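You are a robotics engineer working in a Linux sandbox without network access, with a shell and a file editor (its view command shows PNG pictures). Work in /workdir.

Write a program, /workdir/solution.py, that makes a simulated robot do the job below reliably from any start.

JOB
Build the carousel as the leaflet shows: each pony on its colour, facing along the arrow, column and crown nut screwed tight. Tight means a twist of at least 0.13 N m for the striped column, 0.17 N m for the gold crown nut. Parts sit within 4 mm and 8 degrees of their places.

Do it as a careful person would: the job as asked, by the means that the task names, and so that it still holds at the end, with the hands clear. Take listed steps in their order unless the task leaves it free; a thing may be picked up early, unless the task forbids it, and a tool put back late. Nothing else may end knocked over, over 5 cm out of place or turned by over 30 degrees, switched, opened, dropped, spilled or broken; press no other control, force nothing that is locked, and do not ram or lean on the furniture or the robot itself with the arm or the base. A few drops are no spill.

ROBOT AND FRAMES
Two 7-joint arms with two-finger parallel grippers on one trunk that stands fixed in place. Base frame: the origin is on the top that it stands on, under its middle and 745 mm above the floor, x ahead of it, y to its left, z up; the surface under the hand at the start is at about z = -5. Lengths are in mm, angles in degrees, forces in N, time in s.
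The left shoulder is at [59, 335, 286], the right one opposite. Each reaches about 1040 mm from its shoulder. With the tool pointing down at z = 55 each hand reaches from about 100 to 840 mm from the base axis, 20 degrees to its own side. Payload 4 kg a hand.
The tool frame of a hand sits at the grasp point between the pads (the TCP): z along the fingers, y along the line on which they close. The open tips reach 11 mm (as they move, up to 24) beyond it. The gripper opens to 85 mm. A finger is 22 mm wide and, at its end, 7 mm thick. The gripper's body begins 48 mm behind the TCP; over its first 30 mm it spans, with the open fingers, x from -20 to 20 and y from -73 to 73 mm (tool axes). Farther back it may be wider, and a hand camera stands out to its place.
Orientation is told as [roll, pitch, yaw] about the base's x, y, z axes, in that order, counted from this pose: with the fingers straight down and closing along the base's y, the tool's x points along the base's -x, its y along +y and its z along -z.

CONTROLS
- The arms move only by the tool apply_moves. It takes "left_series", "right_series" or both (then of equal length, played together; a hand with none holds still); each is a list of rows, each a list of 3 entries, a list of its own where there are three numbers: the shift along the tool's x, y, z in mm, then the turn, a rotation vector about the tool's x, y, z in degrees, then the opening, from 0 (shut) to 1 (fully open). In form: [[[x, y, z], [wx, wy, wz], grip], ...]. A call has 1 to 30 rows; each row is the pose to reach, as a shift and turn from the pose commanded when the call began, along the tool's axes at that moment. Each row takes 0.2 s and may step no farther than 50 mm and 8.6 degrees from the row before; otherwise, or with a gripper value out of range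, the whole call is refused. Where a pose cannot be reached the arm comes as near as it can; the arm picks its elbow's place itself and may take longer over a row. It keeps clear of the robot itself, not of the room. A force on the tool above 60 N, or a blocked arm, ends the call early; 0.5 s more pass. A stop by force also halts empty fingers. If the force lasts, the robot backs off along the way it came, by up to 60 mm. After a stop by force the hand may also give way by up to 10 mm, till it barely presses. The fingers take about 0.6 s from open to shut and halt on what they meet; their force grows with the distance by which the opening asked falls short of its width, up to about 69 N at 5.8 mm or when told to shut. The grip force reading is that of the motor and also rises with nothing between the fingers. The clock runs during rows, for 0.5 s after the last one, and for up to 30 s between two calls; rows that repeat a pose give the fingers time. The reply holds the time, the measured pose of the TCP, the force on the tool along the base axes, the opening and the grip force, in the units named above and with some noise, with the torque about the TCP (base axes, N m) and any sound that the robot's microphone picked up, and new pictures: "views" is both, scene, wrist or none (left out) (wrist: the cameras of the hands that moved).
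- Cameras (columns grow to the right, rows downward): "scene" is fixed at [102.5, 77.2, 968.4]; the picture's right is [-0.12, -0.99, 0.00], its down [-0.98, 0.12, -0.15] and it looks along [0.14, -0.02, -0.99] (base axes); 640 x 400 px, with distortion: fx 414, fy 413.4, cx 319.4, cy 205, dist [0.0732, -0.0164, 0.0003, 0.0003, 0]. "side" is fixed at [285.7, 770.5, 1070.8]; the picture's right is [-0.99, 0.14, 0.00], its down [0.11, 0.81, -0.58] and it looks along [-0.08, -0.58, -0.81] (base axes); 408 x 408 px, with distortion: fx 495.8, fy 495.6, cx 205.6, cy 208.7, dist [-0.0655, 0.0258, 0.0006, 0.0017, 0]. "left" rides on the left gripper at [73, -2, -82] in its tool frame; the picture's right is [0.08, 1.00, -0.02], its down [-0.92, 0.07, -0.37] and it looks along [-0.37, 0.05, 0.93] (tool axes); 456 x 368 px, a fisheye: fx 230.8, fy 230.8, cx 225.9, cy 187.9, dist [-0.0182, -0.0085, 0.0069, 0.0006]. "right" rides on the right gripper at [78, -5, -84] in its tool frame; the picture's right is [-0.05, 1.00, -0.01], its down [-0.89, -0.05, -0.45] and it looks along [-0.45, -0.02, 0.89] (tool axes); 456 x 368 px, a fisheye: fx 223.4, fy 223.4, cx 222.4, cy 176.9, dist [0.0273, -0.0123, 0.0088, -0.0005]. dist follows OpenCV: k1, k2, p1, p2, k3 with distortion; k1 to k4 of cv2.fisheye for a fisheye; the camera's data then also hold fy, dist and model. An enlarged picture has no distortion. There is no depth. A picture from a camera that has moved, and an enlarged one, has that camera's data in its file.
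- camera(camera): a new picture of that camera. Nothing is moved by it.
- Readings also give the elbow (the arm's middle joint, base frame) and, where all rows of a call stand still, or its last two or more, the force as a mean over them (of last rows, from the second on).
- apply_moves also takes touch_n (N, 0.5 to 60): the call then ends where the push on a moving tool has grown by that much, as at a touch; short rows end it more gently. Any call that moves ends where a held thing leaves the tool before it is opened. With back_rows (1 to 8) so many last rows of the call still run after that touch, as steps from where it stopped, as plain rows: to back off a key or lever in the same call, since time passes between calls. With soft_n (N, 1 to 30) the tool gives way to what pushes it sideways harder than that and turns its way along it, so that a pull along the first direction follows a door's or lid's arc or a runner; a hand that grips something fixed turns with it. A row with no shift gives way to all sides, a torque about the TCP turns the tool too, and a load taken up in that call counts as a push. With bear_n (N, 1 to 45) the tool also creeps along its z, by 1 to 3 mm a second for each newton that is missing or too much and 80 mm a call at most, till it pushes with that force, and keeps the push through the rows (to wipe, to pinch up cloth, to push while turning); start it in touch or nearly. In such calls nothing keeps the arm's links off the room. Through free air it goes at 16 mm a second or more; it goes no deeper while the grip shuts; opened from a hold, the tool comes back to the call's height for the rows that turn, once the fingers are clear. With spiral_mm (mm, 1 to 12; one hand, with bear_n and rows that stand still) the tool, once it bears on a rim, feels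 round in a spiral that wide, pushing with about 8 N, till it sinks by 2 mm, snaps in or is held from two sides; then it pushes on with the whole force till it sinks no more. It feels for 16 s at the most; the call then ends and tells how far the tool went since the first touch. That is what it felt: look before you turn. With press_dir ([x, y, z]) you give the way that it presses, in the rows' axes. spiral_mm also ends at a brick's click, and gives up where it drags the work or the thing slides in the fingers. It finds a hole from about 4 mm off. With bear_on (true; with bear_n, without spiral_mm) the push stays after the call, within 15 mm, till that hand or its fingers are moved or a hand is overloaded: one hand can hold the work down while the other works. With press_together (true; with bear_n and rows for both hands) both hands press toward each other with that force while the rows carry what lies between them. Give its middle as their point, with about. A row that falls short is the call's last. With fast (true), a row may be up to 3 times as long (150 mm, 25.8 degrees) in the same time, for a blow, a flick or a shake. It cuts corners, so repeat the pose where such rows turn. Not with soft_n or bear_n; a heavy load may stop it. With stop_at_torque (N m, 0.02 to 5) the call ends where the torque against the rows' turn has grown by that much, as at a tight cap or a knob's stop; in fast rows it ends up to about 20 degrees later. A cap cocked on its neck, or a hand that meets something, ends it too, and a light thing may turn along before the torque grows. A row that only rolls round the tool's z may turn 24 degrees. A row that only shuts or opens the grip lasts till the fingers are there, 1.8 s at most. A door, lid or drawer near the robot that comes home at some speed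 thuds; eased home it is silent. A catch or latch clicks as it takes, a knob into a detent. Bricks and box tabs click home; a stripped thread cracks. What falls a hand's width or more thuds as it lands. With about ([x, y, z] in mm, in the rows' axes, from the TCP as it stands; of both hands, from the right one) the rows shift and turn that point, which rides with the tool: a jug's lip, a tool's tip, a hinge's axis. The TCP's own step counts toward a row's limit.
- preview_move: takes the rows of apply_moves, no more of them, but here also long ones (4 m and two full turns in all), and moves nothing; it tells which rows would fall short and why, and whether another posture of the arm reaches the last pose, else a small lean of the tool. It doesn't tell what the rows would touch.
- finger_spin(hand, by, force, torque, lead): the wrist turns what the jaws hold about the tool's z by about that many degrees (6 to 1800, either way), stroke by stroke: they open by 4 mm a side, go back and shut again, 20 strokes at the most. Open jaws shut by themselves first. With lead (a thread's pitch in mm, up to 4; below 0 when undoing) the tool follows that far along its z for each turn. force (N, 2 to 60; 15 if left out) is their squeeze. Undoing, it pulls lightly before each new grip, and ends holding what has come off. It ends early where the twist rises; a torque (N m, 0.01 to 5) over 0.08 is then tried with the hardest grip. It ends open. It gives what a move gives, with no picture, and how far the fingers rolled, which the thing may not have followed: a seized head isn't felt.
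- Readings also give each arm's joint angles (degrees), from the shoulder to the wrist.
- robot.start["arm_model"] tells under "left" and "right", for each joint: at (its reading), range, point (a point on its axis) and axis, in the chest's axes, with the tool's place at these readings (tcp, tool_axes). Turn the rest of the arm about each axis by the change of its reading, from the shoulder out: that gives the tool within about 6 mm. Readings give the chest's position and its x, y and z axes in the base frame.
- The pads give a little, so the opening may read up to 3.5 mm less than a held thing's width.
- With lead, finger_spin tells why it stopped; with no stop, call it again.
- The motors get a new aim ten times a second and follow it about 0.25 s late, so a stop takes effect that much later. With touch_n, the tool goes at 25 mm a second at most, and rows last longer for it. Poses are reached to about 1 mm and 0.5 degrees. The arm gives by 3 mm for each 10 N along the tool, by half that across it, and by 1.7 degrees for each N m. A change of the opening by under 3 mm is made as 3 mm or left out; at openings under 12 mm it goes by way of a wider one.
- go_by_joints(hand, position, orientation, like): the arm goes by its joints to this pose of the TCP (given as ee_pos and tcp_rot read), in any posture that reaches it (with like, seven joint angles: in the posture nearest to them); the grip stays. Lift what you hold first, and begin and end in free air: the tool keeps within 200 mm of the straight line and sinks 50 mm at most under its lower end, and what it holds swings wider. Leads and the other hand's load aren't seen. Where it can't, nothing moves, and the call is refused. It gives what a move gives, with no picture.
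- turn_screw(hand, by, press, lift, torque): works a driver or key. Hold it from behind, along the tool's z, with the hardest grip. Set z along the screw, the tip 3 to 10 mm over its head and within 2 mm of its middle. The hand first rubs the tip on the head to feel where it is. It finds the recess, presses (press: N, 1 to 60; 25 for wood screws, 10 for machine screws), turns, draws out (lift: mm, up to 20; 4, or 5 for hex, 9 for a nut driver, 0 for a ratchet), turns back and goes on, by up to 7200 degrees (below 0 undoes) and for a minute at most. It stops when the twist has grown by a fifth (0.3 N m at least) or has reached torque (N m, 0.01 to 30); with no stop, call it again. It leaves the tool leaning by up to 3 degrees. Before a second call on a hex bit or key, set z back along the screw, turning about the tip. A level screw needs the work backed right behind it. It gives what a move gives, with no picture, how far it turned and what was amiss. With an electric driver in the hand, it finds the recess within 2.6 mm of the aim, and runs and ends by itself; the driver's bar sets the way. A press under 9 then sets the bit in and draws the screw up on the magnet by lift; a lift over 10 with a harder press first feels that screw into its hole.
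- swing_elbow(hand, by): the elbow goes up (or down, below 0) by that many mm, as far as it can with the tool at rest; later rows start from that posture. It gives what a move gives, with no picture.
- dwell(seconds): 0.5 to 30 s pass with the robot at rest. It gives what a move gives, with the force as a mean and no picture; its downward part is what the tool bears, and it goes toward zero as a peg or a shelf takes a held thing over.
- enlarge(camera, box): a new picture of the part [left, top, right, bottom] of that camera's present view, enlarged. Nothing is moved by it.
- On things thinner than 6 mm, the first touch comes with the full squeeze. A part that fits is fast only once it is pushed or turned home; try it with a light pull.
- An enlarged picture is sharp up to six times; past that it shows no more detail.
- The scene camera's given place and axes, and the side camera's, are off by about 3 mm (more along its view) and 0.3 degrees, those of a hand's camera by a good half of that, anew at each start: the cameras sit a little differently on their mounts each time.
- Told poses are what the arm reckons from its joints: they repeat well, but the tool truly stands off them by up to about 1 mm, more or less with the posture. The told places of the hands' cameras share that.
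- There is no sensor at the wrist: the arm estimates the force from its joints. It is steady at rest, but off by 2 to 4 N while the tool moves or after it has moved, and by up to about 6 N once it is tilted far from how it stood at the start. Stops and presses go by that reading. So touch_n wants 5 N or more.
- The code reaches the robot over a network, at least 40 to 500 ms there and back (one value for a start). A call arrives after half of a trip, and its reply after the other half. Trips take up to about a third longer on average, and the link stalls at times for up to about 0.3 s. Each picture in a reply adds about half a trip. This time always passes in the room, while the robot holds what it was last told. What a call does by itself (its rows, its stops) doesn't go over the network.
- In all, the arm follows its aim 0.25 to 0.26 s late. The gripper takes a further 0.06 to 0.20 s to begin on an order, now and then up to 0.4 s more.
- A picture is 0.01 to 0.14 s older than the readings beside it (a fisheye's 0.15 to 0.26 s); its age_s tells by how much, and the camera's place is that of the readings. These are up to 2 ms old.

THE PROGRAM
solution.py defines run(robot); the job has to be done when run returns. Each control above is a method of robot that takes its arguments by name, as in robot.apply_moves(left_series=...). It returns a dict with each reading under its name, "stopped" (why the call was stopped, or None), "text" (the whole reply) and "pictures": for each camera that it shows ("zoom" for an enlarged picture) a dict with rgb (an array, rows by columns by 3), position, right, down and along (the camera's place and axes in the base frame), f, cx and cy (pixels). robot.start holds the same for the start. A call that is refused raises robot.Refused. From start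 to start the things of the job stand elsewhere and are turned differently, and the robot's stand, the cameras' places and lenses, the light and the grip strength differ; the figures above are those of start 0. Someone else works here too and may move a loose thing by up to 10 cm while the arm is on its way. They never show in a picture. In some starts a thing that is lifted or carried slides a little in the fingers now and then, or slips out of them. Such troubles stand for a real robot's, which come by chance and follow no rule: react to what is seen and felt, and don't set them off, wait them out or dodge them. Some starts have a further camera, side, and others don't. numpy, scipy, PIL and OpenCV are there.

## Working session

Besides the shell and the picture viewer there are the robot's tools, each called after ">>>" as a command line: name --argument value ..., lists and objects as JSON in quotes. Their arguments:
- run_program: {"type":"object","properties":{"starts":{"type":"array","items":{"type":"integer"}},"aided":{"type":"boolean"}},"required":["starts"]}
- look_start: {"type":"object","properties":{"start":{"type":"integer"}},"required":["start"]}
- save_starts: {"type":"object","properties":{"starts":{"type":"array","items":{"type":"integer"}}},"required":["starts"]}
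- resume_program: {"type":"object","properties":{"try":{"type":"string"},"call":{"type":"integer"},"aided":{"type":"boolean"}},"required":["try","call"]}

Start 0 reads:
clock: 0.0
left_ee_pos: [464.9, 281.7, 260.0]
left_tcp_rot: [0.0, 0.1, 0.0]
left_wrist_force: [0.0, 0.0, 0.0]
left_ft_torque: [0.0, 0.0, 0.0]
left_grip_width: 85.3
left_gripper_force: 0.2
left_joint angles: [-15.6, 18.9, -29.9, 95.4, 10.0, 68.4, 163.4]
left_elbow: [186.9, 372.1, 685.0]
right_ee_pos: [448.2, -104.0, 281.8]
right_tcp_rot: [0.1, -0.1, 0.0]
right_wrist_force: [0.0, 0.0, 0.0]
right_ft_torque: [0.0, 0.0, 0.0]
right_grip_width: 85.3
right_gripper_force: 0.0
right_joint angles: [8.4, 23.8, -32.3, 85.1, 12.9, 74.7, 138.1]
right_elbow: [225.9, -312.0, 672.0]
chest position: [0.1, 0.0, 285.7]
chest axes: [[1.0, 0.0002, 0.0], [-0.0002, 1.0, 0.0], [0.0, 0.0, 1.0]]
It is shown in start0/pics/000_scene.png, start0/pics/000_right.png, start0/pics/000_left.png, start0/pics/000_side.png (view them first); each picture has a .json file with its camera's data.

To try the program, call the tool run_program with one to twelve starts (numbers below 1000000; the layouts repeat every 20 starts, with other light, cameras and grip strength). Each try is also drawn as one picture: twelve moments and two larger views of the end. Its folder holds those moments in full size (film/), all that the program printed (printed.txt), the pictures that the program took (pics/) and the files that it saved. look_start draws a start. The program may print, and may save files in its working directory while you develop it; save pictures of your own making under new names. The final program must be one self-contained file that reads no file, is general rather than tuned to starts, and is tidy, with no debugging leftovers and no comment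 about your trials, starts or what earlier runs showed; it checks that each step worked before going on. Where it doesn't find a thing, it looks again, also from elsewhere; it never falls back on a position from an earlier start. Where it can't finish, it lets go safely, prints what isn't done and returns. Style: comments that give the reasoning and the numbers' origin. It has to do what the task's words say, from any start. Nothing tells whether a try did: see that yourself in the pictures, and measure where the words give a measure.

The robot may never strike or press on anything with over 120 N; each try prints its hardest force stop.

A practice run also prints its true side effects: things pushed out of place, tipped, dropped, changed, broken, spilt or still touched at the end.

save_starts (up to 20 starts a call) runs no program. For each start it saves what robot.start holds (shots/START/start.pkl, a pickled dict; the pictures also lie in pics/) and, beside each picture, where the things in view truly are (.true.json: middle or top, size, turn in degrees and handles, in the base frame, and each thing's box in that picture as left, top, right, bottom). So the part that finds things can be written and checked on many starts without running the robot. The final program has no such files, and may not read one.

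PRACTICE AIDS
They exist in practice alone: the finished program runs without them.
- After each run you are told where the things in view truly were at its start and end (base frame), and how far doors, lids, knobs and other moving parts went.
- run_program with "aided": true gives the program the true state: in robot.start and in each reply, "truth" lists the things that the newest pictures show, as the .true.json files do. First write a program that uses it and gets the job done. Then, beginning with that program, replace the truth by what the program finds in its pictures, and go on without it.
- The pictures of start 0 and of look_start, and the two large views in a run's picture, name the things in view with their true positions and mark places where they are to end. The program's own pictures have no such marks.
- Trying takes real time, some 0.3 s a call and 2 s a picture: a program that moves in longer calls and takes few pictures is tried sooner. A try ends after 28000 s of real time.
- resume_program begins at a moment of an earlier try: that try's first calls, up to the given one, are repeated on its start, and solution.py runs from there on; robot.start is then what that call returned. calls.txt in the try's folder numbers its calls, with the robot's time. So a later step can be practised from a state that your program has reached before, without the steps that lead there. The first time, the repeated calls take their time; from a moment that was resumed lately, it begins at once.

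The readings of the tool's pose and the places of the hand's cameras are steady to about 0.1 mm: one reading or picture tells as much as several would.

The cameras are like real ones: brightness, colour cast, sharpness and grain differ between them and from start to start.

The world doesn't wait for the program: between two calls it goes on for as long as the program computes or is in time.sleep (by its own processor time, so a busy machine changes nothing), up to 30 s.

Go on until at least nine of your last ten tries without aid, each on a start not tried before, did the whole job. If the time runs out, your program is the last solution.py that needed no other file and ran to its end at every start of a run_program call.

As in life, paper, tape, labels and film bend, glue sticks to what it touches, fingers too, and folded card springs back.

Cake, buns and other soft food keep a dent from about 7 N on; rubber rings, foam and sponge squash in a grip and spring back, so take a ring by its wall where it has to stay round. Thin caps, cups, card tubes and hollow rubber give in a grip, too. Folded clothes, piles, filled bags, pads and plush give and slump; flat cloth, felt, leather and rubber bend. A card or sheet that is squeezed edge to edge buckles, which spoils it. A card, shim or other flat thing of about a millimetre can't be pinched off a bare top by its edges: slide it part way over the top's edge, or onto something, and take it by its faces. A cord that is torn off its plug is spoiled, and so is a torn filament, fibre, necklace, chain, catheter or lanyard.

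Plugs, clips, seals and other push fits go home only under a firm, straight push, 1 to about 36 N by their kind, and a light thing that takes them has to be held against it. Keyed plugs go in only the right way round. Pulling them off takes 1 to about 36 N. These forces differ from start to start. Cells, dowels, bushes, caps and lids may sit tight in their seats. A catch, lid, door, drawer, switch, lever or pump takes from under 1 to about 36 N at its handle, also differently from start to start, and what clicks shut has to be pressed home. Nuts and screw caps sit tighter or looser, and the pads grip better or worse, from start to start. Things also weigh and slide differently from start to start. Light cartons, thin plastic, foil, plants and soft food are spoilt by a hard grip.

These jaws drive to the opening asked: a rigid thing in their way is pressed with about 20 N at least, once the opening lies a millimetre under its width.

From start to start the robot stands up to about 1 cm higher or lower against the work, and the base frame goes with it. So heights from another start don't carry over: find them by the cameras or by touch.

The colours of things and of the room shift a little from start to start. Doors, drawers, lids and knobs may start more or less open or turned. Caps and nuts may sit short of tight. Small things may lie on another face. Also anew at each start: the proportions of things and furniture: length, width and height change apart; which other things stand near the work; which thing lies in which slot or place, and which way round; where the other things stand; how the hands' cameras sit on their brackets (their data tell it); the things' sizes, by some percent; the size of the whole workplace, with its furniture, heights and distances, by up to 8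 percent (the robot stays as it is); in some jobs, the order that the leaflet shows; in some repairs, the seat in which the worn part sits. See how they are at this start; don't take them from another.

```bash
cd /workdir; ls -laR . | head -50; cat start0/pics/*.json; nproc; free -g; python3 -c "import cv2, scipy, numpy; print(cv2.__version__, scipy.__version__, numpy.__version__)"
```

```text
.:
total 16
drwxr-xr-x  4 agent agent 4096 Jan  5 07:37 .
drwxr-xr-x 22 root  root  4096 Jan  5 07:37 ..
drwxr-xr-x  2 agent agent 4096 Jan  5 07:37 pics
drwxr-xr-x  3 agent agent 4096 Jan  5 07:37 start0

./pics:
total 8
drwxr-xr-x 2 agent agent 4096 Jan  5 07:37 .
drwxr-xr-x 4 agent agent 4096 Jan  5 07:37 ..

./start0:
total 12
drwxr-xr-x 3 agent agent 4096 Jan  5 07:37 .
drwxr-xr-x 4 agent agent 4096 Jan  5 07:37 ..
drwxr-xr-x 2 agent agent 4096 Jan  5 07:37 pics

./start0/pics:
total 1172
drwxr-xr-x 2 agent agent   4096 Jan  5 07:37 .
drwxr-xr-x 3 agent agent   4096 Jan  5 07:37 ..
-rw-r--r-- 1 agent agent    270 Jan  1  1970 000_left.json
-rw-r--r-- 1 agent agent 256183 Jan  1  1970 000_left.png
-rw-r--r-- 1 agent agent    273 Jan  1  1970 000_right.json
-rw-r--r-- 1 agent agent 244043 Jan  1  1970 000_right.png
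-rw-r--r-- 1 agent agent    271 Jan  1  1970 000_scene.json
-rw-r--r-- 1 agent agent 383265 Jan  1  1970 000_scene.png
-rw-r--r-- 1 agent agent    273 Jan  1  1970 000_side.json
-rw-r--r-- 1 agent agent 285289 Jan  1  1970 000_side.png
{"position": [392.3, 279.9, 342.5], "right": [-0.082, 0.9964, 0.0226], "down": [0.9257, 0.0677, 0.3724], "along": [0.3695, 0.0514, -0.9278], "f": 230.8, "cx": 225.9, "cy": 187.9, "fy": 230.8, "dist": [-0.0182, -0.0085, 0.0069, 0.0006], "model": "fisheye", "age_s": 0.17}{"position": [371.3, -109.0, 364.5], "right": [0.0549, 0.9985, 0.011], "down": [0.8892, -0.0538, 0.4544], "along": [0.4543, -0.0152, -0.8908], "f": 223.4, "cx": 222.4, "cy": 176.9, "fy": 223.4, "dist": [0.0273, -0.0123, 0.0088, -0.0005], "model": "fisheye", "age_s": 0.238}{"position": [102.5, 77.2, 968.4], "right": [-0.124, -0.9923, 0.0], "down": [-0.9817, 0.1227, -0.1454], "along": [0.1442, -0.018, -0.9894], "f": 414.0, "cx": 319.4, "cy": 205.0, "fy": 413.4, "dist": [0.0732, -0.0164, 0.0003, 0.0003, 0], "model": "radial", "age_s": 0.054}{"position": [285.7, 770.5, 1070.8], "right": [-0.9908, 0.1354, 0.0], "down": [0.1102, 0.8065, -0.5809], "along": [-0.0787, -0.5755, -0.814], "f": 495.8, "cx": 205.6, "cy": 208.7, "fy": 495.6, "dist": [-0.0655, 0.0258, 0.0006, 0.0017, 0], "model": "radial", "age_s": 0.053}2
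               total        used        free      shared  buff/cache   available
Mem:               3           0           3           0           0           3
Swap:              0           0           0
4.12.0 1.16.1 2.3.5
```

View /workdir/start0/pics/000_scene.png

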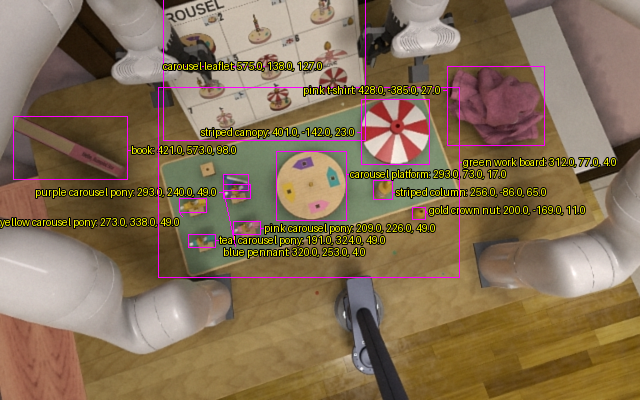

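View /workdir/start0/pics/000_right.png

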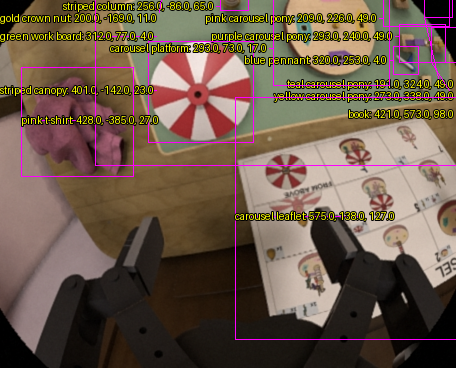

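View /workdir/start0/pics/000_left.png

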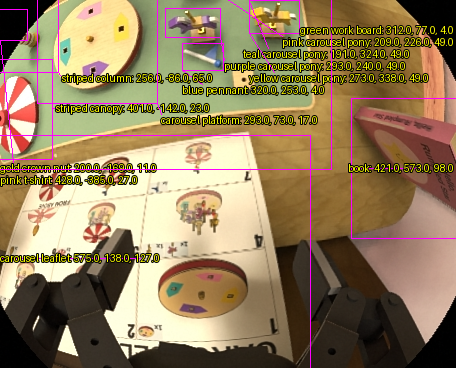

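View /workdir/start0/pics/000_side.png

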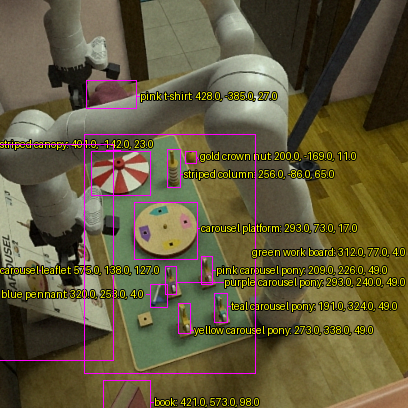

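>>> save_starts --starts '[0,1,2,3,4,5,6,7,8,9,10,11,12,13,14,15,16,17,18,19]'

```text
shots/0: start.pkl, pics/000_scene.true.json, pics/000_right.true.json, pics/000_left.true.json, pics/000_side.true.json
shots/1: start.pkl, pics/000_scene.true.json, pics/000_right.true.json, pics/000_left.true.json, pics/000_side.true.json
shots/2: start.pkl, pics/000_scene.true.json, pics/000_right.true.json, pics/000_left.true.json, pics/000_side.true.json
shots/3: start.pkl, pics/000_scene.true.json, pics/000_right.true.json, pics/000_left.true.json, pics/000_side.true.json
shots/4: start.pkl, pics/000_scene.true.json, pics/000_right.true.json, pics/000_left.true.json, pics/000_side.true.json
shots/5: start.pkl, pics/000_scene.true.json, pics/000_right.true.json, pics/000_left.true.json, pics/000_side.true.json
shots/6: start.pkl, pics/000_scene.true.json, pics/000_right.true.json, pics/000_left.true.json, pics/000_side.true.json
shots/7: start.pkl, pics/000_scene.true.json, pics/000_right.true.json, pics/000_left.true.json, pics/000_side.true.json
shots/8: start.pkl, pics/000_scene.true.json, pics/000_right.true.json, pics/000_left.true.json, pics/000_side.true.json
shots/9: start.pkl, pics/000_scene.true.json, pics/000_right.true.json, pics/000_left.true.json, pics/000_side.true.json
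shots/10: start.pkl, pics/000_scene.true.json, pics/000_right.true.json, pics/000_left.true.json, pics/000_side.true.json
shots/11: start.pkl, pics/000_scene.true.json, pics/000_right.true.json, pics/000_left.true.json, pics/000_side.true.json
shots/12: start.pkl, pics/000_scene.true.json, pics/000_right.true.json, pics/000_left.true.json, pics/000_side.true.json
shots/13: start.pkl, pics/000_scene.true.json, pics/000_right.true.json, pics/000_left.true.json, pics/000_side.true.json
shots/14: start.pkl, pics/000_scene.true.json, pics/000_right.true.json, pics/000_left.true.json, pics/000_side.true.json
shots/15: start.pkl, pics/000_scene.true.json, pics/000_right.true.json, pics/000_left.true.json, pics/000_side.true.json
shots/16: start.pkl, pics/000_scene.true.json, pics/000_right.true.json, pics/000_left.true.json, pics/000_side.true.json
shots/17: start.pkl, pics/000_scene.true.json, pics/000_right.true.json, pics/000_left.true.json, pics/000_side.true.json
shots/18: start.pkl, pics/000_scene.true.json, pics/000_right.true.json, pics/000_left.true.json, pics/000_side.true.json
shots/19: start.pkl, pics/000_scene.true.json, pics/000_right.true.json, pics/000_left.true.json, pics/000_side.true.json
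```

```bash
cd /workdir; ls -R shots/0; cat shots/0/pics/000_scene.true.json; python3 -c "
import pickle
d=pickle.load(open('shots/0/start.pkl','rb'))
for k,v in d.items():
    if k=='pictures':
        for c,p in v.items(): print(c,{a:(b if a!='rgb' else b.shape) for a,b in p.items()})
    else: print(k,repr(v))
"
```

```text
shots/0:
pics
start.pkl

shots/0/pics:
000_left.json
000_left.png
000_left.true.json
000_right.json
000_right.png
000_right.true.json
000_scene.json
000_scene.png
000_scene.true.json
000_side.json
000_side.png
000_side.true.json
{"time_s": 0.0, "things": [{"name": "pink carousel pony", "centre": [209.0, 226.0, 49.0], "size": [59.0, 12.0, 97.0], "yaw": -80.0, "tilt": 5, "foot_top_z": [-2.0, 100.0], "box": [233, 221, 260, 234]}, {"name": "teal carousel pony", "centre": [191.0, 324.0, 49.0], "size": [59.0, 12.0, 97.0], "yaw": -80.0, "tilt": 5, "foot_top_z": [-2.0, 100.0], "box": [188, 234, 215, 247]}, {"name": "purple carousel pony", "centre": [293.0, 240.0, 49.0], "size": [59.0, 12.0, 97.0], "yaw": -80.0, "tilt": 7, "foot_top_z": [-3.0, 101.0], "box": [223, 184, 250, 198]}, {"name": "yellow carousel pony", "centre": [273.0, 338.0, 49.0], "size": [59.0, 12.0, 97.0], "yaw": -80.0, "tilt": 7, "foot_top_z": [-3.0, 101.0], "box": [179, 198, 206, 212]}, {"name": "striped canopy", "centre": [401.0, -142.0, 23.0], "size": [159.0, 159.0, 45.0], "yaw": 44.0, "tilt": 0, "foot_top_z": [0.0, 46.0], "box": [361, 99, 429, 164]}, {"name": "blue pennant", "centre": [320.0, 253.0, 4.0], "size": [36.0, 12.0, 59.0], "yaw": 159.0, "tilt": 87, "foot_top_z": [-7.0, 14.0], "box": [223, 174, 248, 190]}, {"name": "striped column", "centre": [256.0, -86.0, 65.0], "size": [30.0, 30.0, 130.0], "yaw": -177.0, "tilt": 0, "foot_top_z": [0.0, 130.0], "box": [373, 180, 392, 199]},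 {"name": "gold crown nut", "centre": [200.0, -169.0, 11.0], "size": [27.0, 27.0, 32.0], "yaw": -79.0, "tilt": 0, "foot_top_z": [-5.0, 27.0], "box": [412, 207, 425, 219]}, {"name": "carousel leaflet", "centre": [575.0, 138.0, 127.0], "size": [420.0, 193.0, 265.0], "yaw": -78.0, "tilt": 0, "foot_top_z": [-5.0, 260.0], "box": [163, -2, 365, 140]}, {"name": "book", "centre": [421.0, 573.0, 98.0], "size": [28.0, 158.0, 206.0], "yaw": -33.0, "tilt": 0, "foot_top_z": [-5.0, 201.0], "box": [13, 116, 127, 179]}, {"name": "carousel platform", "centre": [293.0, 73.0, 17.0], "size": [160.0, 160.0, 34.0], "yaw": -80.0, "tilt": 0, "foot_top_z": [0.0, 34.0], "box": [276, 151, 346, 220]}, {"name": "green work board", "centre": [312.0, 77.0, 4.0], "size": [659.0, 280.0, 19.0], "yaw": -80.0, "tilt": 0, "foot_top_z": [-5.0, 14.0], "box": [158, 87, 459, 277]}, {"name": "pink t-shirt", "centre": [428.0, -385.0, 27.0], "corners": [[454.0, -280.0, -4.0], [343.0, -472.0, -2.0], [396.0, -493.0, -1.0], [535.0, -317.0, 3.0]], "top_z": 106.0, "own_corners": [[447.0, -462.0, -4.0], [425.0, -393.0, -4.0], [516.0, -319.0, -4.0], [362.0, -453.0, -4.0]], "lies_open": 0.2, "neck": [435.0, -299.0, 0.0], "box": [447, 66, 544, 145]}]}stopped None
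text 'clock: 0.0\nleft_ee_pos: [464.9, 281.7, 260.0]\nleft_tcp_rot: [0.0, 0.1, 0.0]\nleft_wrist_force: [0.0, 0.0, 0.0]\nleft_ft_torque: [0.0, 0.0, 0.0]\nleft_grip_width: 85.3\nleft_gripper_force: 0.2\nleft_joint angles: [-15.6, 18.9, -29.9, 95.4, 10.0, 68.4, 163.4]\nleft_elbow: [186.9, 372.1, 685.0]\nright_ee_pos: [448.2, -104.0, 281.8]\nright_tcp_rot: [0.1, -0.1, 0.0]\nright_wrist_force: [0.0, 0.0, 0.0]\nright_ft_torque: [0.0, 0.0, 0.0]\nright_grip_width: 85.3\nright_gripper_force: 0.0\nright_joint angles: [8.4, 23.8, -32.3, 85.1, 12.9, 74.7, 138.1]\nright_elbow: [225.9, -312.0, 672.0]\nchest position: [0.1, 0.0, 285.7]\nchest axes: [[1.0, 0.0002, 0.0], [-0.0002, 1.0, 0.0], [0.0, 0.0, 1.0]]'
clock 0.0
left_ee_pos [464.9, 281.7, 260.0]
left_tcp_rot [0.0, 0.1, 0.0]
left_wrist_force [0.0, 0.0, 0.0]
left_ft_torque [0.0, 0.0, 0.0]
left_grip_width 85.3
left_gripper_force 0.2
left_joint angles [-15.6, 18.9, -29.9, 95.4, 10.0, 68.4, 163.4]
left_elbow [186.9, 372.1, 685.0]
right_ee_pos [448.2, -104.0, 281.8]
right_tcp_rot [0.1, -0.1, 0.0]
right_wrist_force [0.0, 0.0, 0.0]
right_ft_torque [0.0, 0.0, 0.0]
right_grip_width 85.3
right_gripper_force 0.0
right_joint angles [8.4, 23.8, -32.3, 85.1, 12.9, 74.7, 138.1]
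right_elbow [225.9, -312.0, 672.0]
chest position [0.1, 0.0, 285.7]
chest axes [[1.0, 0.0002, 0.0], [-0.0002, 1.0, 0.0], [0.0, 0.0, 1.0]]
scene {'position': array([102.5,  77.2, 968.4]), 'right': array([-0.124 , -0.9923,  0.    ]), 'down': array([-0.9817,  0.1227, -0.1454]), 'along': array([ 0.1442, -0.018 , -0.9894]), 'f': 414.0, 'cx': 319.4, 'cy': 205.0, 'fy': 413.4, 'dist': array([ 0.0732, -0.0164,  0.0003,  0.0003,  0.    ]), 'model': 'radial', 'age_s': 0.054, 'rgb': (400, 640, 3)}
right {'position': array([ 371.3, -109. ,  364.5]), 'right': array([0.0549, 0.9985, 0.011 ]), 'down': array([ 0.8892, -0.0538,  0.4544]), 'along': array([ 0.4543, -0.0152, -0.8908]), 'f': 223.4, 'cx': 222.4, 'cy': 176.9, 'fy': 223.4, 'dist': array([ 0.0273, -0.0123,  0.0088, -0.0005]), 'model': 'fisheye', 'age_s': 0.238, 'rgb': (368, 456, 3)}
left {'position': array([392.3, 279.9, 342.5]), 'right': array([-0.082 ,  0.9964,  0.0226]), 'down': array([0.9257, 0.0677, 0.3724]), 'along': array([ 0.3695,  0.0514, -0.9278]), 'f': 230.8, 'cx': 225.9, 'cy': 187.9, 'fy': 230.8, 'dist': array([-0.0182, -0.0085,  0.0069,  0.0006]), 'model': 'fisheye', 'age_s': 0.17, 'rgb': (368, 456, 3)}
side {'position': array([ 285.7,  770.5, 1070.8]), 'right': array([-0.9908,  0.1354,  0.    ]), 'down': array([ 0.1102,  0.8065, -0.5809]), 'along': array([-0.0787, -0.5755, -0.814 ]), 'f': 495.8, 'cx': 205.6, 'cy': 208.7, 'fy': 495.6, 'dist': array([-0.0655,  0.0258,  0.0006,  0.0017,  0.    ]), 'model': 'radial', 'age_s': 0.053, 'rgb': (408, 408, 3)}
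arm_model {'left': {'at': [-15.64, 18.93, -29.91, 95.45, 9.97, 68.35, 163.38], 'range': [[-175.0, 175.0], [-126.0, 126.0], [-175.0, 175.0], [2.0, 145.0], [-175.0, 175.0], [-117.0, 117.0], [-175.0, 175.0]], 'point': [[60.0, 330.0, -128.3], [58.6, 335.2, 0.0], [122.5, 359.7, 199.0], [186.8, 372.0, 399.1], [371.0, 310.3, 323.1], [465.2, 282.0, 283.9], [465.0, 281.7, 116.4]], 'axis': [[0.0, 0.0, -1.0], [-0.2696, 0.963, 0.0], [0.3123, 0.0874, 0.9459], [0.2205, 0.9619, -0.1617], [0.8902, -0.2662, -0.3697], [0.2862, 0.9582, -0.0009], [-0.0011, -0.0006, -1.0]], 'slides': [False, False, False, False, False, False, False], 'tcp': [464.8, 281.6, -25.6], 'tool_axes': [[-1.0, 0.0002, 0.0011], [0.0002, 1.0, -0.0006], [-0.0011, -0.0006, -1.0]]}, 'right': {'at': [8.41, 23.78, -32.27, 85.13, 12.91, 74.69, 138.12], 'range': [[-175.0, 175.0], [-126.0, 126.0], [-175.0, 175.0], [2.0, 145.0], [-175.0, 175.0], [-117.0, 117.0], [-175.0, 175.0]], 'point': [[60.0, -330.0, -128.3], [60.8, -335.3, 0.0], [145.6, -329.2, 192.6], [225.7, -311.9, 386.4], [371.6, -172.8, 333.2], [447.6, -104.5, 305.4], [447.8, -104.2, 138.0]], 'axis': [[0.0, 0.0, 1.0], [-0.1462, 0.9893, 0.0], [-0.3989, -0.059, -0.9151], [-0.607, 0.765, 0.2153], [-0.7187, -0.644, 0.2621], [-0.6674, 0.7447, -0.0004], [-0.0017, -0.0011, 1.0]], 'slides': [False, False, False, False, False, False, False], 'tcp': [448.1, -104.0, -4.1], 'tool_axes': [[-1.0, 0.0001, -0.0017], [0.0001, 1.0, 0.0011], [0.0017, 0.0011, -1.0]]}}
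```

```bash
cd /workdir; mkdir -p tmp; python3 -c "
import pickle, cv2, numpy as np, json
ims=[]
for s in range(20):
    d=pickle.load(open(f'shots/{s}/start.pkl','rb'))
    im=d['pictures']['scene']['rgb'][:,:,::-1].copy()
    print(s, list(d['pictures'].keys()), im.shape, d['pictures']['scene']['position'], d['pictures']['scene']['f'], d['left_ee_pos'], d['right_ee_pos'], d['pictures']['left']['rgb'].shape, d['pictures']['left']['f'])
    im=cv2.resize(im,(640,400))
    cv2.putText(im,str(s),(5,25),0,1,(0,255,255),2)
    ims.append(im)
for k in range(4):
    sub=ims[k*6:k*6+6]
    while len(sub)<6: sub.append(np.zeros_like(ims[0]))
    cv2.imwrite(f'tmp/m{k}.png',np.vstack([np.hstack(sub[i*2:i*2+2]) for i in range(3)]))
"
python3 -c "
import json
for s in range(20):
    t=json.load(open(f'/workdir/shots/{s}/pics/000_scene.true.json'))['things']
    print('---',s)
    for x in t:
        if s<4 : print('  ',x['name'],x['centre'],x.get('size'),x.get('yaw'),x.get('tilt'),x.get('foot_top_z'))
    print([x['name'] for x in t if not any(k in x['name'] for k in ['canopy','pennant','column','nut','leaflet','platform','board'])])
"
```

```text
0 ['scene', 'right', 'left', 'side'] (400, 640, 3) [102.5  77.2 968.4] 414.0 [464.9, 281.7, 260.0] [448.2, -104.0, 281.8] (368, 456, 3) 230.8
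1 ['scene', 'right', 'left', 'side'] (400, 640, 3) [ 141.7 -143.8  988.5] 457.5 [426.1, 173.1, 351.2] [445.6, -112.8, 261.9] (368, 456, 3) 240.1
2 ['scene', 'right', 'left', 'side'] (400, 640, 3) [ 86.3 159.3 985.8] 350.5 [413.6, 201.0, 334.8] [497.8, -218.3, 288.4] (368, 456, 3) 245.1
3 ['scene', 'right', 'left', 'side'] (400, 640, 3) [-126.4 -116.2 1315.3] 546.3 [495.6, 223.1, 276.7] [490.5, -234.5, 286.1] (368, 456, 3) 230.3
4 ['scene', 'right', 'left', 'side'] (400, 640, 3) [  25.3 -127.1 1062.3] 386.3 [543.5, -4.0, 334.8] [495.6, -503.5, 249.5] (368, 456, 3) 235.5
5 ['scene', 'right', 'left', 'side'] (400, 640, 3) [102.8 -63.6 988.1] 480.3 [437.9, 140.0, 266.0] [366.0, -278.1, 323.7] (368, 456, 3) 239.6
6 ['scene', 'right', 'left', 'side'] (400, 640, 3) [-14.3 -83.2 982.4] 457.6 [429.6, 163.0, 319.6] [462.3, -287.2, 335.9] (368, 456, 3) 245.7
7 ['scene', 'right', 'left', 'side'] (400, 640, 3) [   2.7 -224.3  966.5] 420.2 [444.6, 116.8, 277.5] [441.4, -317.3, 305.1] (368, 456, 3) 224.3
8 ['scene', 'right', 'left', 'side'] (400, 640, 3) [ 23.  135.5 960.6] 413.7 [493.7, 225.8, 254.4] [442.0, -127.0, 261.9] (368, 456, 3) 243.7
9 ['scene', 'right', 'left', 'side'] (400, 640, 3) [-194.5  358.4  811.8] 460.7 [461.7, 287.1, 245.6] [367.7, -77.2, 338.1] (368, 456, 3) 241.4
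10 ['scene', 'right', 'left', 'side'] (400, 640, 3) [-99.2  20.1 806.8] 308.8 [468.9, 373.7, 287.6] [376.1, -6.5, 248.7] (368, 456, 3) 231.7
11 ['scene', 'right', 'left', 'side'] (400, 640, 3) [  88.9   25.3 1035.5] 359.7 [430.7, 458.0, 252.0] [374.8, -31.8, 302.6] (368, 456, 3) 238.9
12 ['scene', 'right', 'left', 'side'] (400, 640, 3) [  28.3  -17.1 1030.1] 503.5 [445.8, 112.5, 309.6] [468.6, -275.9, 284.1] (368, 456, 3) 262.8
13 ['scene', 'right', 'left', 'side'] (400, 640, 3) [ 157.7 -276.4 1002.7] 402.0 [429.9, 164.4, 329.9] [461.5, -286.2, 343.3] (368, 456, 3) 237.1
14 ['scene', 'right', 'left', 'side'] (400, 640, 3) [  34.4   75.4 1017.3] 467.6 [436.8, 145.7, 344.4] [420.1, -188.2, 333.3] (368, 456, 3) 248.3
15 ['scene', 'right', 'left', 'side'] (400, 640, 3) [  12.    65.6 1013.3] 551.1 [517.5, 331.3, 291.2] [435.4, -147.7, 311.3] (368, 456, 3) 240.2
16 ['scene', 'right', 'left', 'side'] (400, 640, 3) [ -3.8  24.1 983.7] 445.4 [438.1, 139.2, 260.7] [495.4, -224.0, 287.7] (368, 456, 3) 226.5
17 ['scene', 'right', 'left', 'side'] (400, 640, 3) [ 73.5 -40.6 991.6] 416.4 [429.7, 162.4, 327.4] [429.2, -166.5, 293.3] (368, 456, 3) 247.1
18 ['scene', 'right', 'left', 'side'] (400, 640, 3) [-25.3  19.8 972.8] 461.1 [492.2, 230.6, 245.8] [425.9, -173.4, 331.5] (368, 456, 3) 245.0
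19 ['scene', 'right', 'left', 'side'] (400, 640, 3) [-165.9  266.9 1297.8] 535.4 [453.5, 79.2, 356.3] [471.4, -339.8, 257.1] (368, 456, 3) 244.0
--- 0
   pink carousel pony [209.0, 226.0, 49.0] [59.0, 12.0, 97.0] -80.0 5 [-2.0, 100.0]
   teal carousel pony [191.0, 324.0, 49.0] [59.0, 12.0, 97.0] -80.0 5 [-2.0, 100.0]
   purple carousel pony [293.0, 240.0, 49.0] [59.0, 12.0, 97.0] -80.0 7 [-3.0, 101.0]
   yellow carousel pony [273.0, 338.0, 49.0] [59.0, 12.0, 97.0] -80.0 7 [-3.0, 101.0]
   striped canopy [401.0, -142.0, 23.0] [159.0, 159.0, 45.0] 44.0 0 [0.0, 46.0]
   blue pennant [320.0, 253.0, 4.0] [36.0, 12.0, 59.0] 159.0 87 [-7.0, 14.0]
   striped column [256.0, -86.0, 65.0] [30.0, 30.0, 130.0] -177.0 0 [0.0, 130.0]
   gold crown nut [200.0, -169.0, 11.0] [27.0, 27.0, 32.0] -79.0 0 [-5.0, 27.0]
   carousel leaflet [575.0, 138.0, 127.0] [420.0, 193.0, 265.0] -78.0 0 [-5.0, 260.0]
   book [421.0, 573.0, 98.0] [28.0, 158.0, 206.0] -33.0 0 [-5.0, 201.0]
   carousel platform [293.0, 73.0, 17.0] [160.0, 160.0, 34.0] -80.0 0 [0.0, 34.0]
   green work board [312.0, 77.0, 4.0] [659.0, 280.0, 19.0] -80.0 0 [-5.0, 14.0]
   pink t-shirt [428.0, -385.0, 27.0] None None None None
['pink carousel pony', 'teal carousel pony', 'purple carousel pony', 'yellow carousel pony', 'book', 'pink t-shirt']
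--- 1
   pink carousel pony [239.0, 244.0, 52.0] [55.0, 11.0, 100.0] -79.0 3 [1.0, 103.0]
   teal carousel pony [256.0, 153.0, 52.0] [55.0, 11.0, 100.0] -79.0 3 [1.0, 103.0]
   purple carousel pony [334.0, 168.0, 52.0] [55.0, 11.0, 100.0] -79.0 3 [1.0, 103.0]
   yellow carousel pony [316.0, 259.0, 52.0] [55.0, 11.0, 100.0] -79.0 3 [1.0, 103.0]
   striped canopy [433.0, -187.0, 25.0] [147.0, 147.0, 46.0] -126.0 0 [2.0, 49.0]
   blue pennant [282.0, 314.0, 3.0] [33.0, 11.0, 61.0] -8.0 81 [-8.0, 15.0]
   striped column [312.0, -112.0, 69.0] [28.0, 28.0, 133.0] -60.0 0 [2.0, 136.0]
   gold crown nut [250.0, -86.0, 15.0] [25.0, 25.0, 33.0] 156.0 90 [2.0, 27.0]
   carousel leaflet [630.0, 6.0, 129.0] [420.0, 193.0, 265.0] -79.0 0 [-4.0, 262.0]
   carousel platform [336.0, 11.0, 20.0] [148.0, 148.0, 35.0] -79.0 0 [2.0, 37.0]
   green work board [354.0, 15.0, 6.0] [612.0, 260.0, 19.0] -79.0 0 [-4.0, 16.0]
   toilet roll [574.0, 376.0, 45.0] [112.0, 112.0, 98.0] -72.0 0 [-4.0, 94.0]
   pink t-shirt [476.0, -445.0, 28.0] None None None None
['pink carousel pony', 'teal carousel pony', 'purple carousel pony', 'yellow carousel pony', 'toilet roll', 'pink t-shirt']
--- 2
   pink carousel pony [225.0, 239.0, 50.0] [56.0, 11.0, 101.0] -81.0 3 [-2.0, 102.0]
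   teal carousel pony [240.0, 146.0, 50.0] [56.0, 11.0, 101.0] -81.0 3 [-2.0, 102.0]
   purple carousel pony [319.0, 159.0, 50.0] [56.0, 11.0, 101.0] -81.0 3 [-2.0, 102.0]
   yellow carousel pony [304.0, 252.0, 50.0] [56.0, 11.0, 101.0] -81.0 3 [-2.0, 102.0]
   striped canopy [432.0, -182.0, 23.0] [150.0, 150.0, 47.0] -16.0 0 [-1.0, 47.0]
   blue pennant [264.0, 330.0, -2.0] [34.0, 11.0, 62.0] 18.0 81 [-17.0, 13.0]
   striped column [280.0, -150.0, 67.0] [28.0, 28.0, 135.0] 47.0 0 [-1.0, 134.0]
   gold crown nut [164.0, -126.0, 6.0] [26.0, 26.0, 33.0] 90.0 90 [-6.0, 19.0]
   skittle [669.0, -234.0, 73.0] [55.0, 55.0, 158.0] 35.0 0 [-6.0, 152.0]
   carousel leaflet [579.0, 122.0, 126.0] [420.0, 193.0, 265.0] -82.0 0 [-6.0, 259.0]
   pink t-shirt [443.0, -461.0, 25.0] None None None None
   carousel platform [317.0, -1.0, 17.0] [151.0, 151.0, 35.0] -81.0 0 [-1.0, 35.0]
   green work board [336.0, 2.0, 3.0] [622.0, 264.0, 20.0] -81.0 0 [-7.0, 13.0]
   book [288.0, 499.0, 96.0] [28.0, 158.0, 206.0] -84.0 0 [-6.0, 199.0]
   water jug [243.0, -457.0, 59.0] [127.0, 88.0, 130.0] -59.0 0 [-6.0, 124.0]
['pink carousel pony', 'teal carousel pony', 'purple carousel pony', 'yellow carousel pony', 'skittle', 'pink t-shirt', 'book', 'water jug']
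--- 3
   pink carousel pony [285.0, 174.0, 46.0] [57.0, 12.0, 100.0] -86.0 3 [-5.0, 98.0]
   teal carousel pony [197.0, 265.0, 46.0] [57.0, 12.0, 100.0] -86.0 4 [-5.0, 98.0]
   purple carousel pony [204.0, 169.0, 46.0] [57.0, 12.0, 100.0] -86.0 3 [-5.0, 98.0]
   yellow carousel pony [279.0, 270.0, 46.0] [57.0, 12.0, 100.0] -86.0 3 [-5.0, 98.0]
   striped canopy [340.0, -161.0, 20.0] [153.0, 153.0, 46.0] 85.0 0 [-4.0, 43.0]
   blue pennant [273.0, 333.0, -3.0] [35.0, 12.0, 61.0] -50.0 81 [-15.0, 10.0]
   striped column [215.0, -136.0, 63.0] [29.0, 29.0, 134.0] -117.0 0 [-4.0, 130.0]
   gold crown nut [191.0, -211.0, 9.0] [26.0, 26.0, 33.0] -89.0 90 [-4.0, 23.0]
   carousel leaflet [560.0, -6.0, 123.0] [420.0, 193.0, 265.0] -87.0 0 [-9.0, 256.0]
   pink t-shirt [349.0, -458.0, 23.0] None None None None
   green work board [287.0, 14.0, 0.0] [636.0, 270.0, 19.0] -86.0 0 [-9.0, 10.0]
   carousel platform [267.0, 12.0, 14.0] [154.0, 154.0, 35.0] -86.0 0 [-4.0, 31.0]
['pink carousel pony', 'teal carousel pony', 'purple carousel pony', 'yellow carousel pony', 'pink t-shirt']
--- 4
['pink carousel pony', 'teal carousel pony', 'purple carousel pony', 'yellow carousel pony', 'pink t-shirt', 'toy giraffe']
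--- 5
['pink carousel pony', 'teal carousel pony', 'purple carousel pony', 'yellow carousel pony', 'succulent', 'water jug', 'book', 'pink t-shirt']
--- 6
['pink carousel pony', 'teal carousel pony', 'purple carousel pony', 'yellow carousel pony', 'pink t-shirt']
--- 7
['pink carousel pony', 'teal carousel pony', 'purple carousel pony', 'yellow carousel pony', 'pink t-shirt', 'succulent', 'book']
--- 8
['pink carousel pony', 'teal carousel pony', 'purple carousel pony', 'yellow carousel pony', 'skittle', 'pink t-shirt']
--- 9
['pink carousel pony', 'teal carousel pony', 'purple carousel pony', 'yellow carousel pony', 'skittle', 'pink t-shirt']
--- 10
['pink carousel pony', 'teal carousel pony', 'purple carousel pony', 'yellow carousel pony', 'succulent', 'pink t-shirt']
--- 11
['pink carousel pony', 'teal carousel pony', 'purple carousel pony', 'yellow carousel pony', 'skittle', 'pink t-shirt', 'humidifier tank']
--- 12
['pink carousel pony', 'teal carousel pony', 'purple carousel pony', 'yellow carousel pony', 'book', 'pink t-shirt']
--- 13
['pink carousel pony', 'teal carousel pony', 'purple carousel pony', 'yellow carousel pony', 'pink t-shirt', 'skittle']
--- 14
['pink carousel pony', 'teal carousel pony', 'purple carousel pony', 'yellow carousel pony', 'succulent', 'pink t-shirt']
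--- 15
['pink carousel pony', 'teal carousel pony', 'purple carousel pony', 'yellow carousel pony', 'water jug', 'pink t-shirt']
--- 16
['pink carousel pony', 'teal carousel pony', 'purple carousel pony', 'yellow carousel pony', 'toilet roll', 'pink t-shirt']
--- 17
['pink carousel pony', 'teal carousel pony', 'purple carousel pony', 'yellow carousel pony']
--- 18
['pink carousel pony', 'teal carousel pony', 'purple carousel pony', 'yellow carousel pony', 'toilet roll', 'skittle']
--- 19
['pink carousel pony', 'teal carousel pony', 'purple carousel pony', 'yellow carousel pony', 'pink t-shirt']
```

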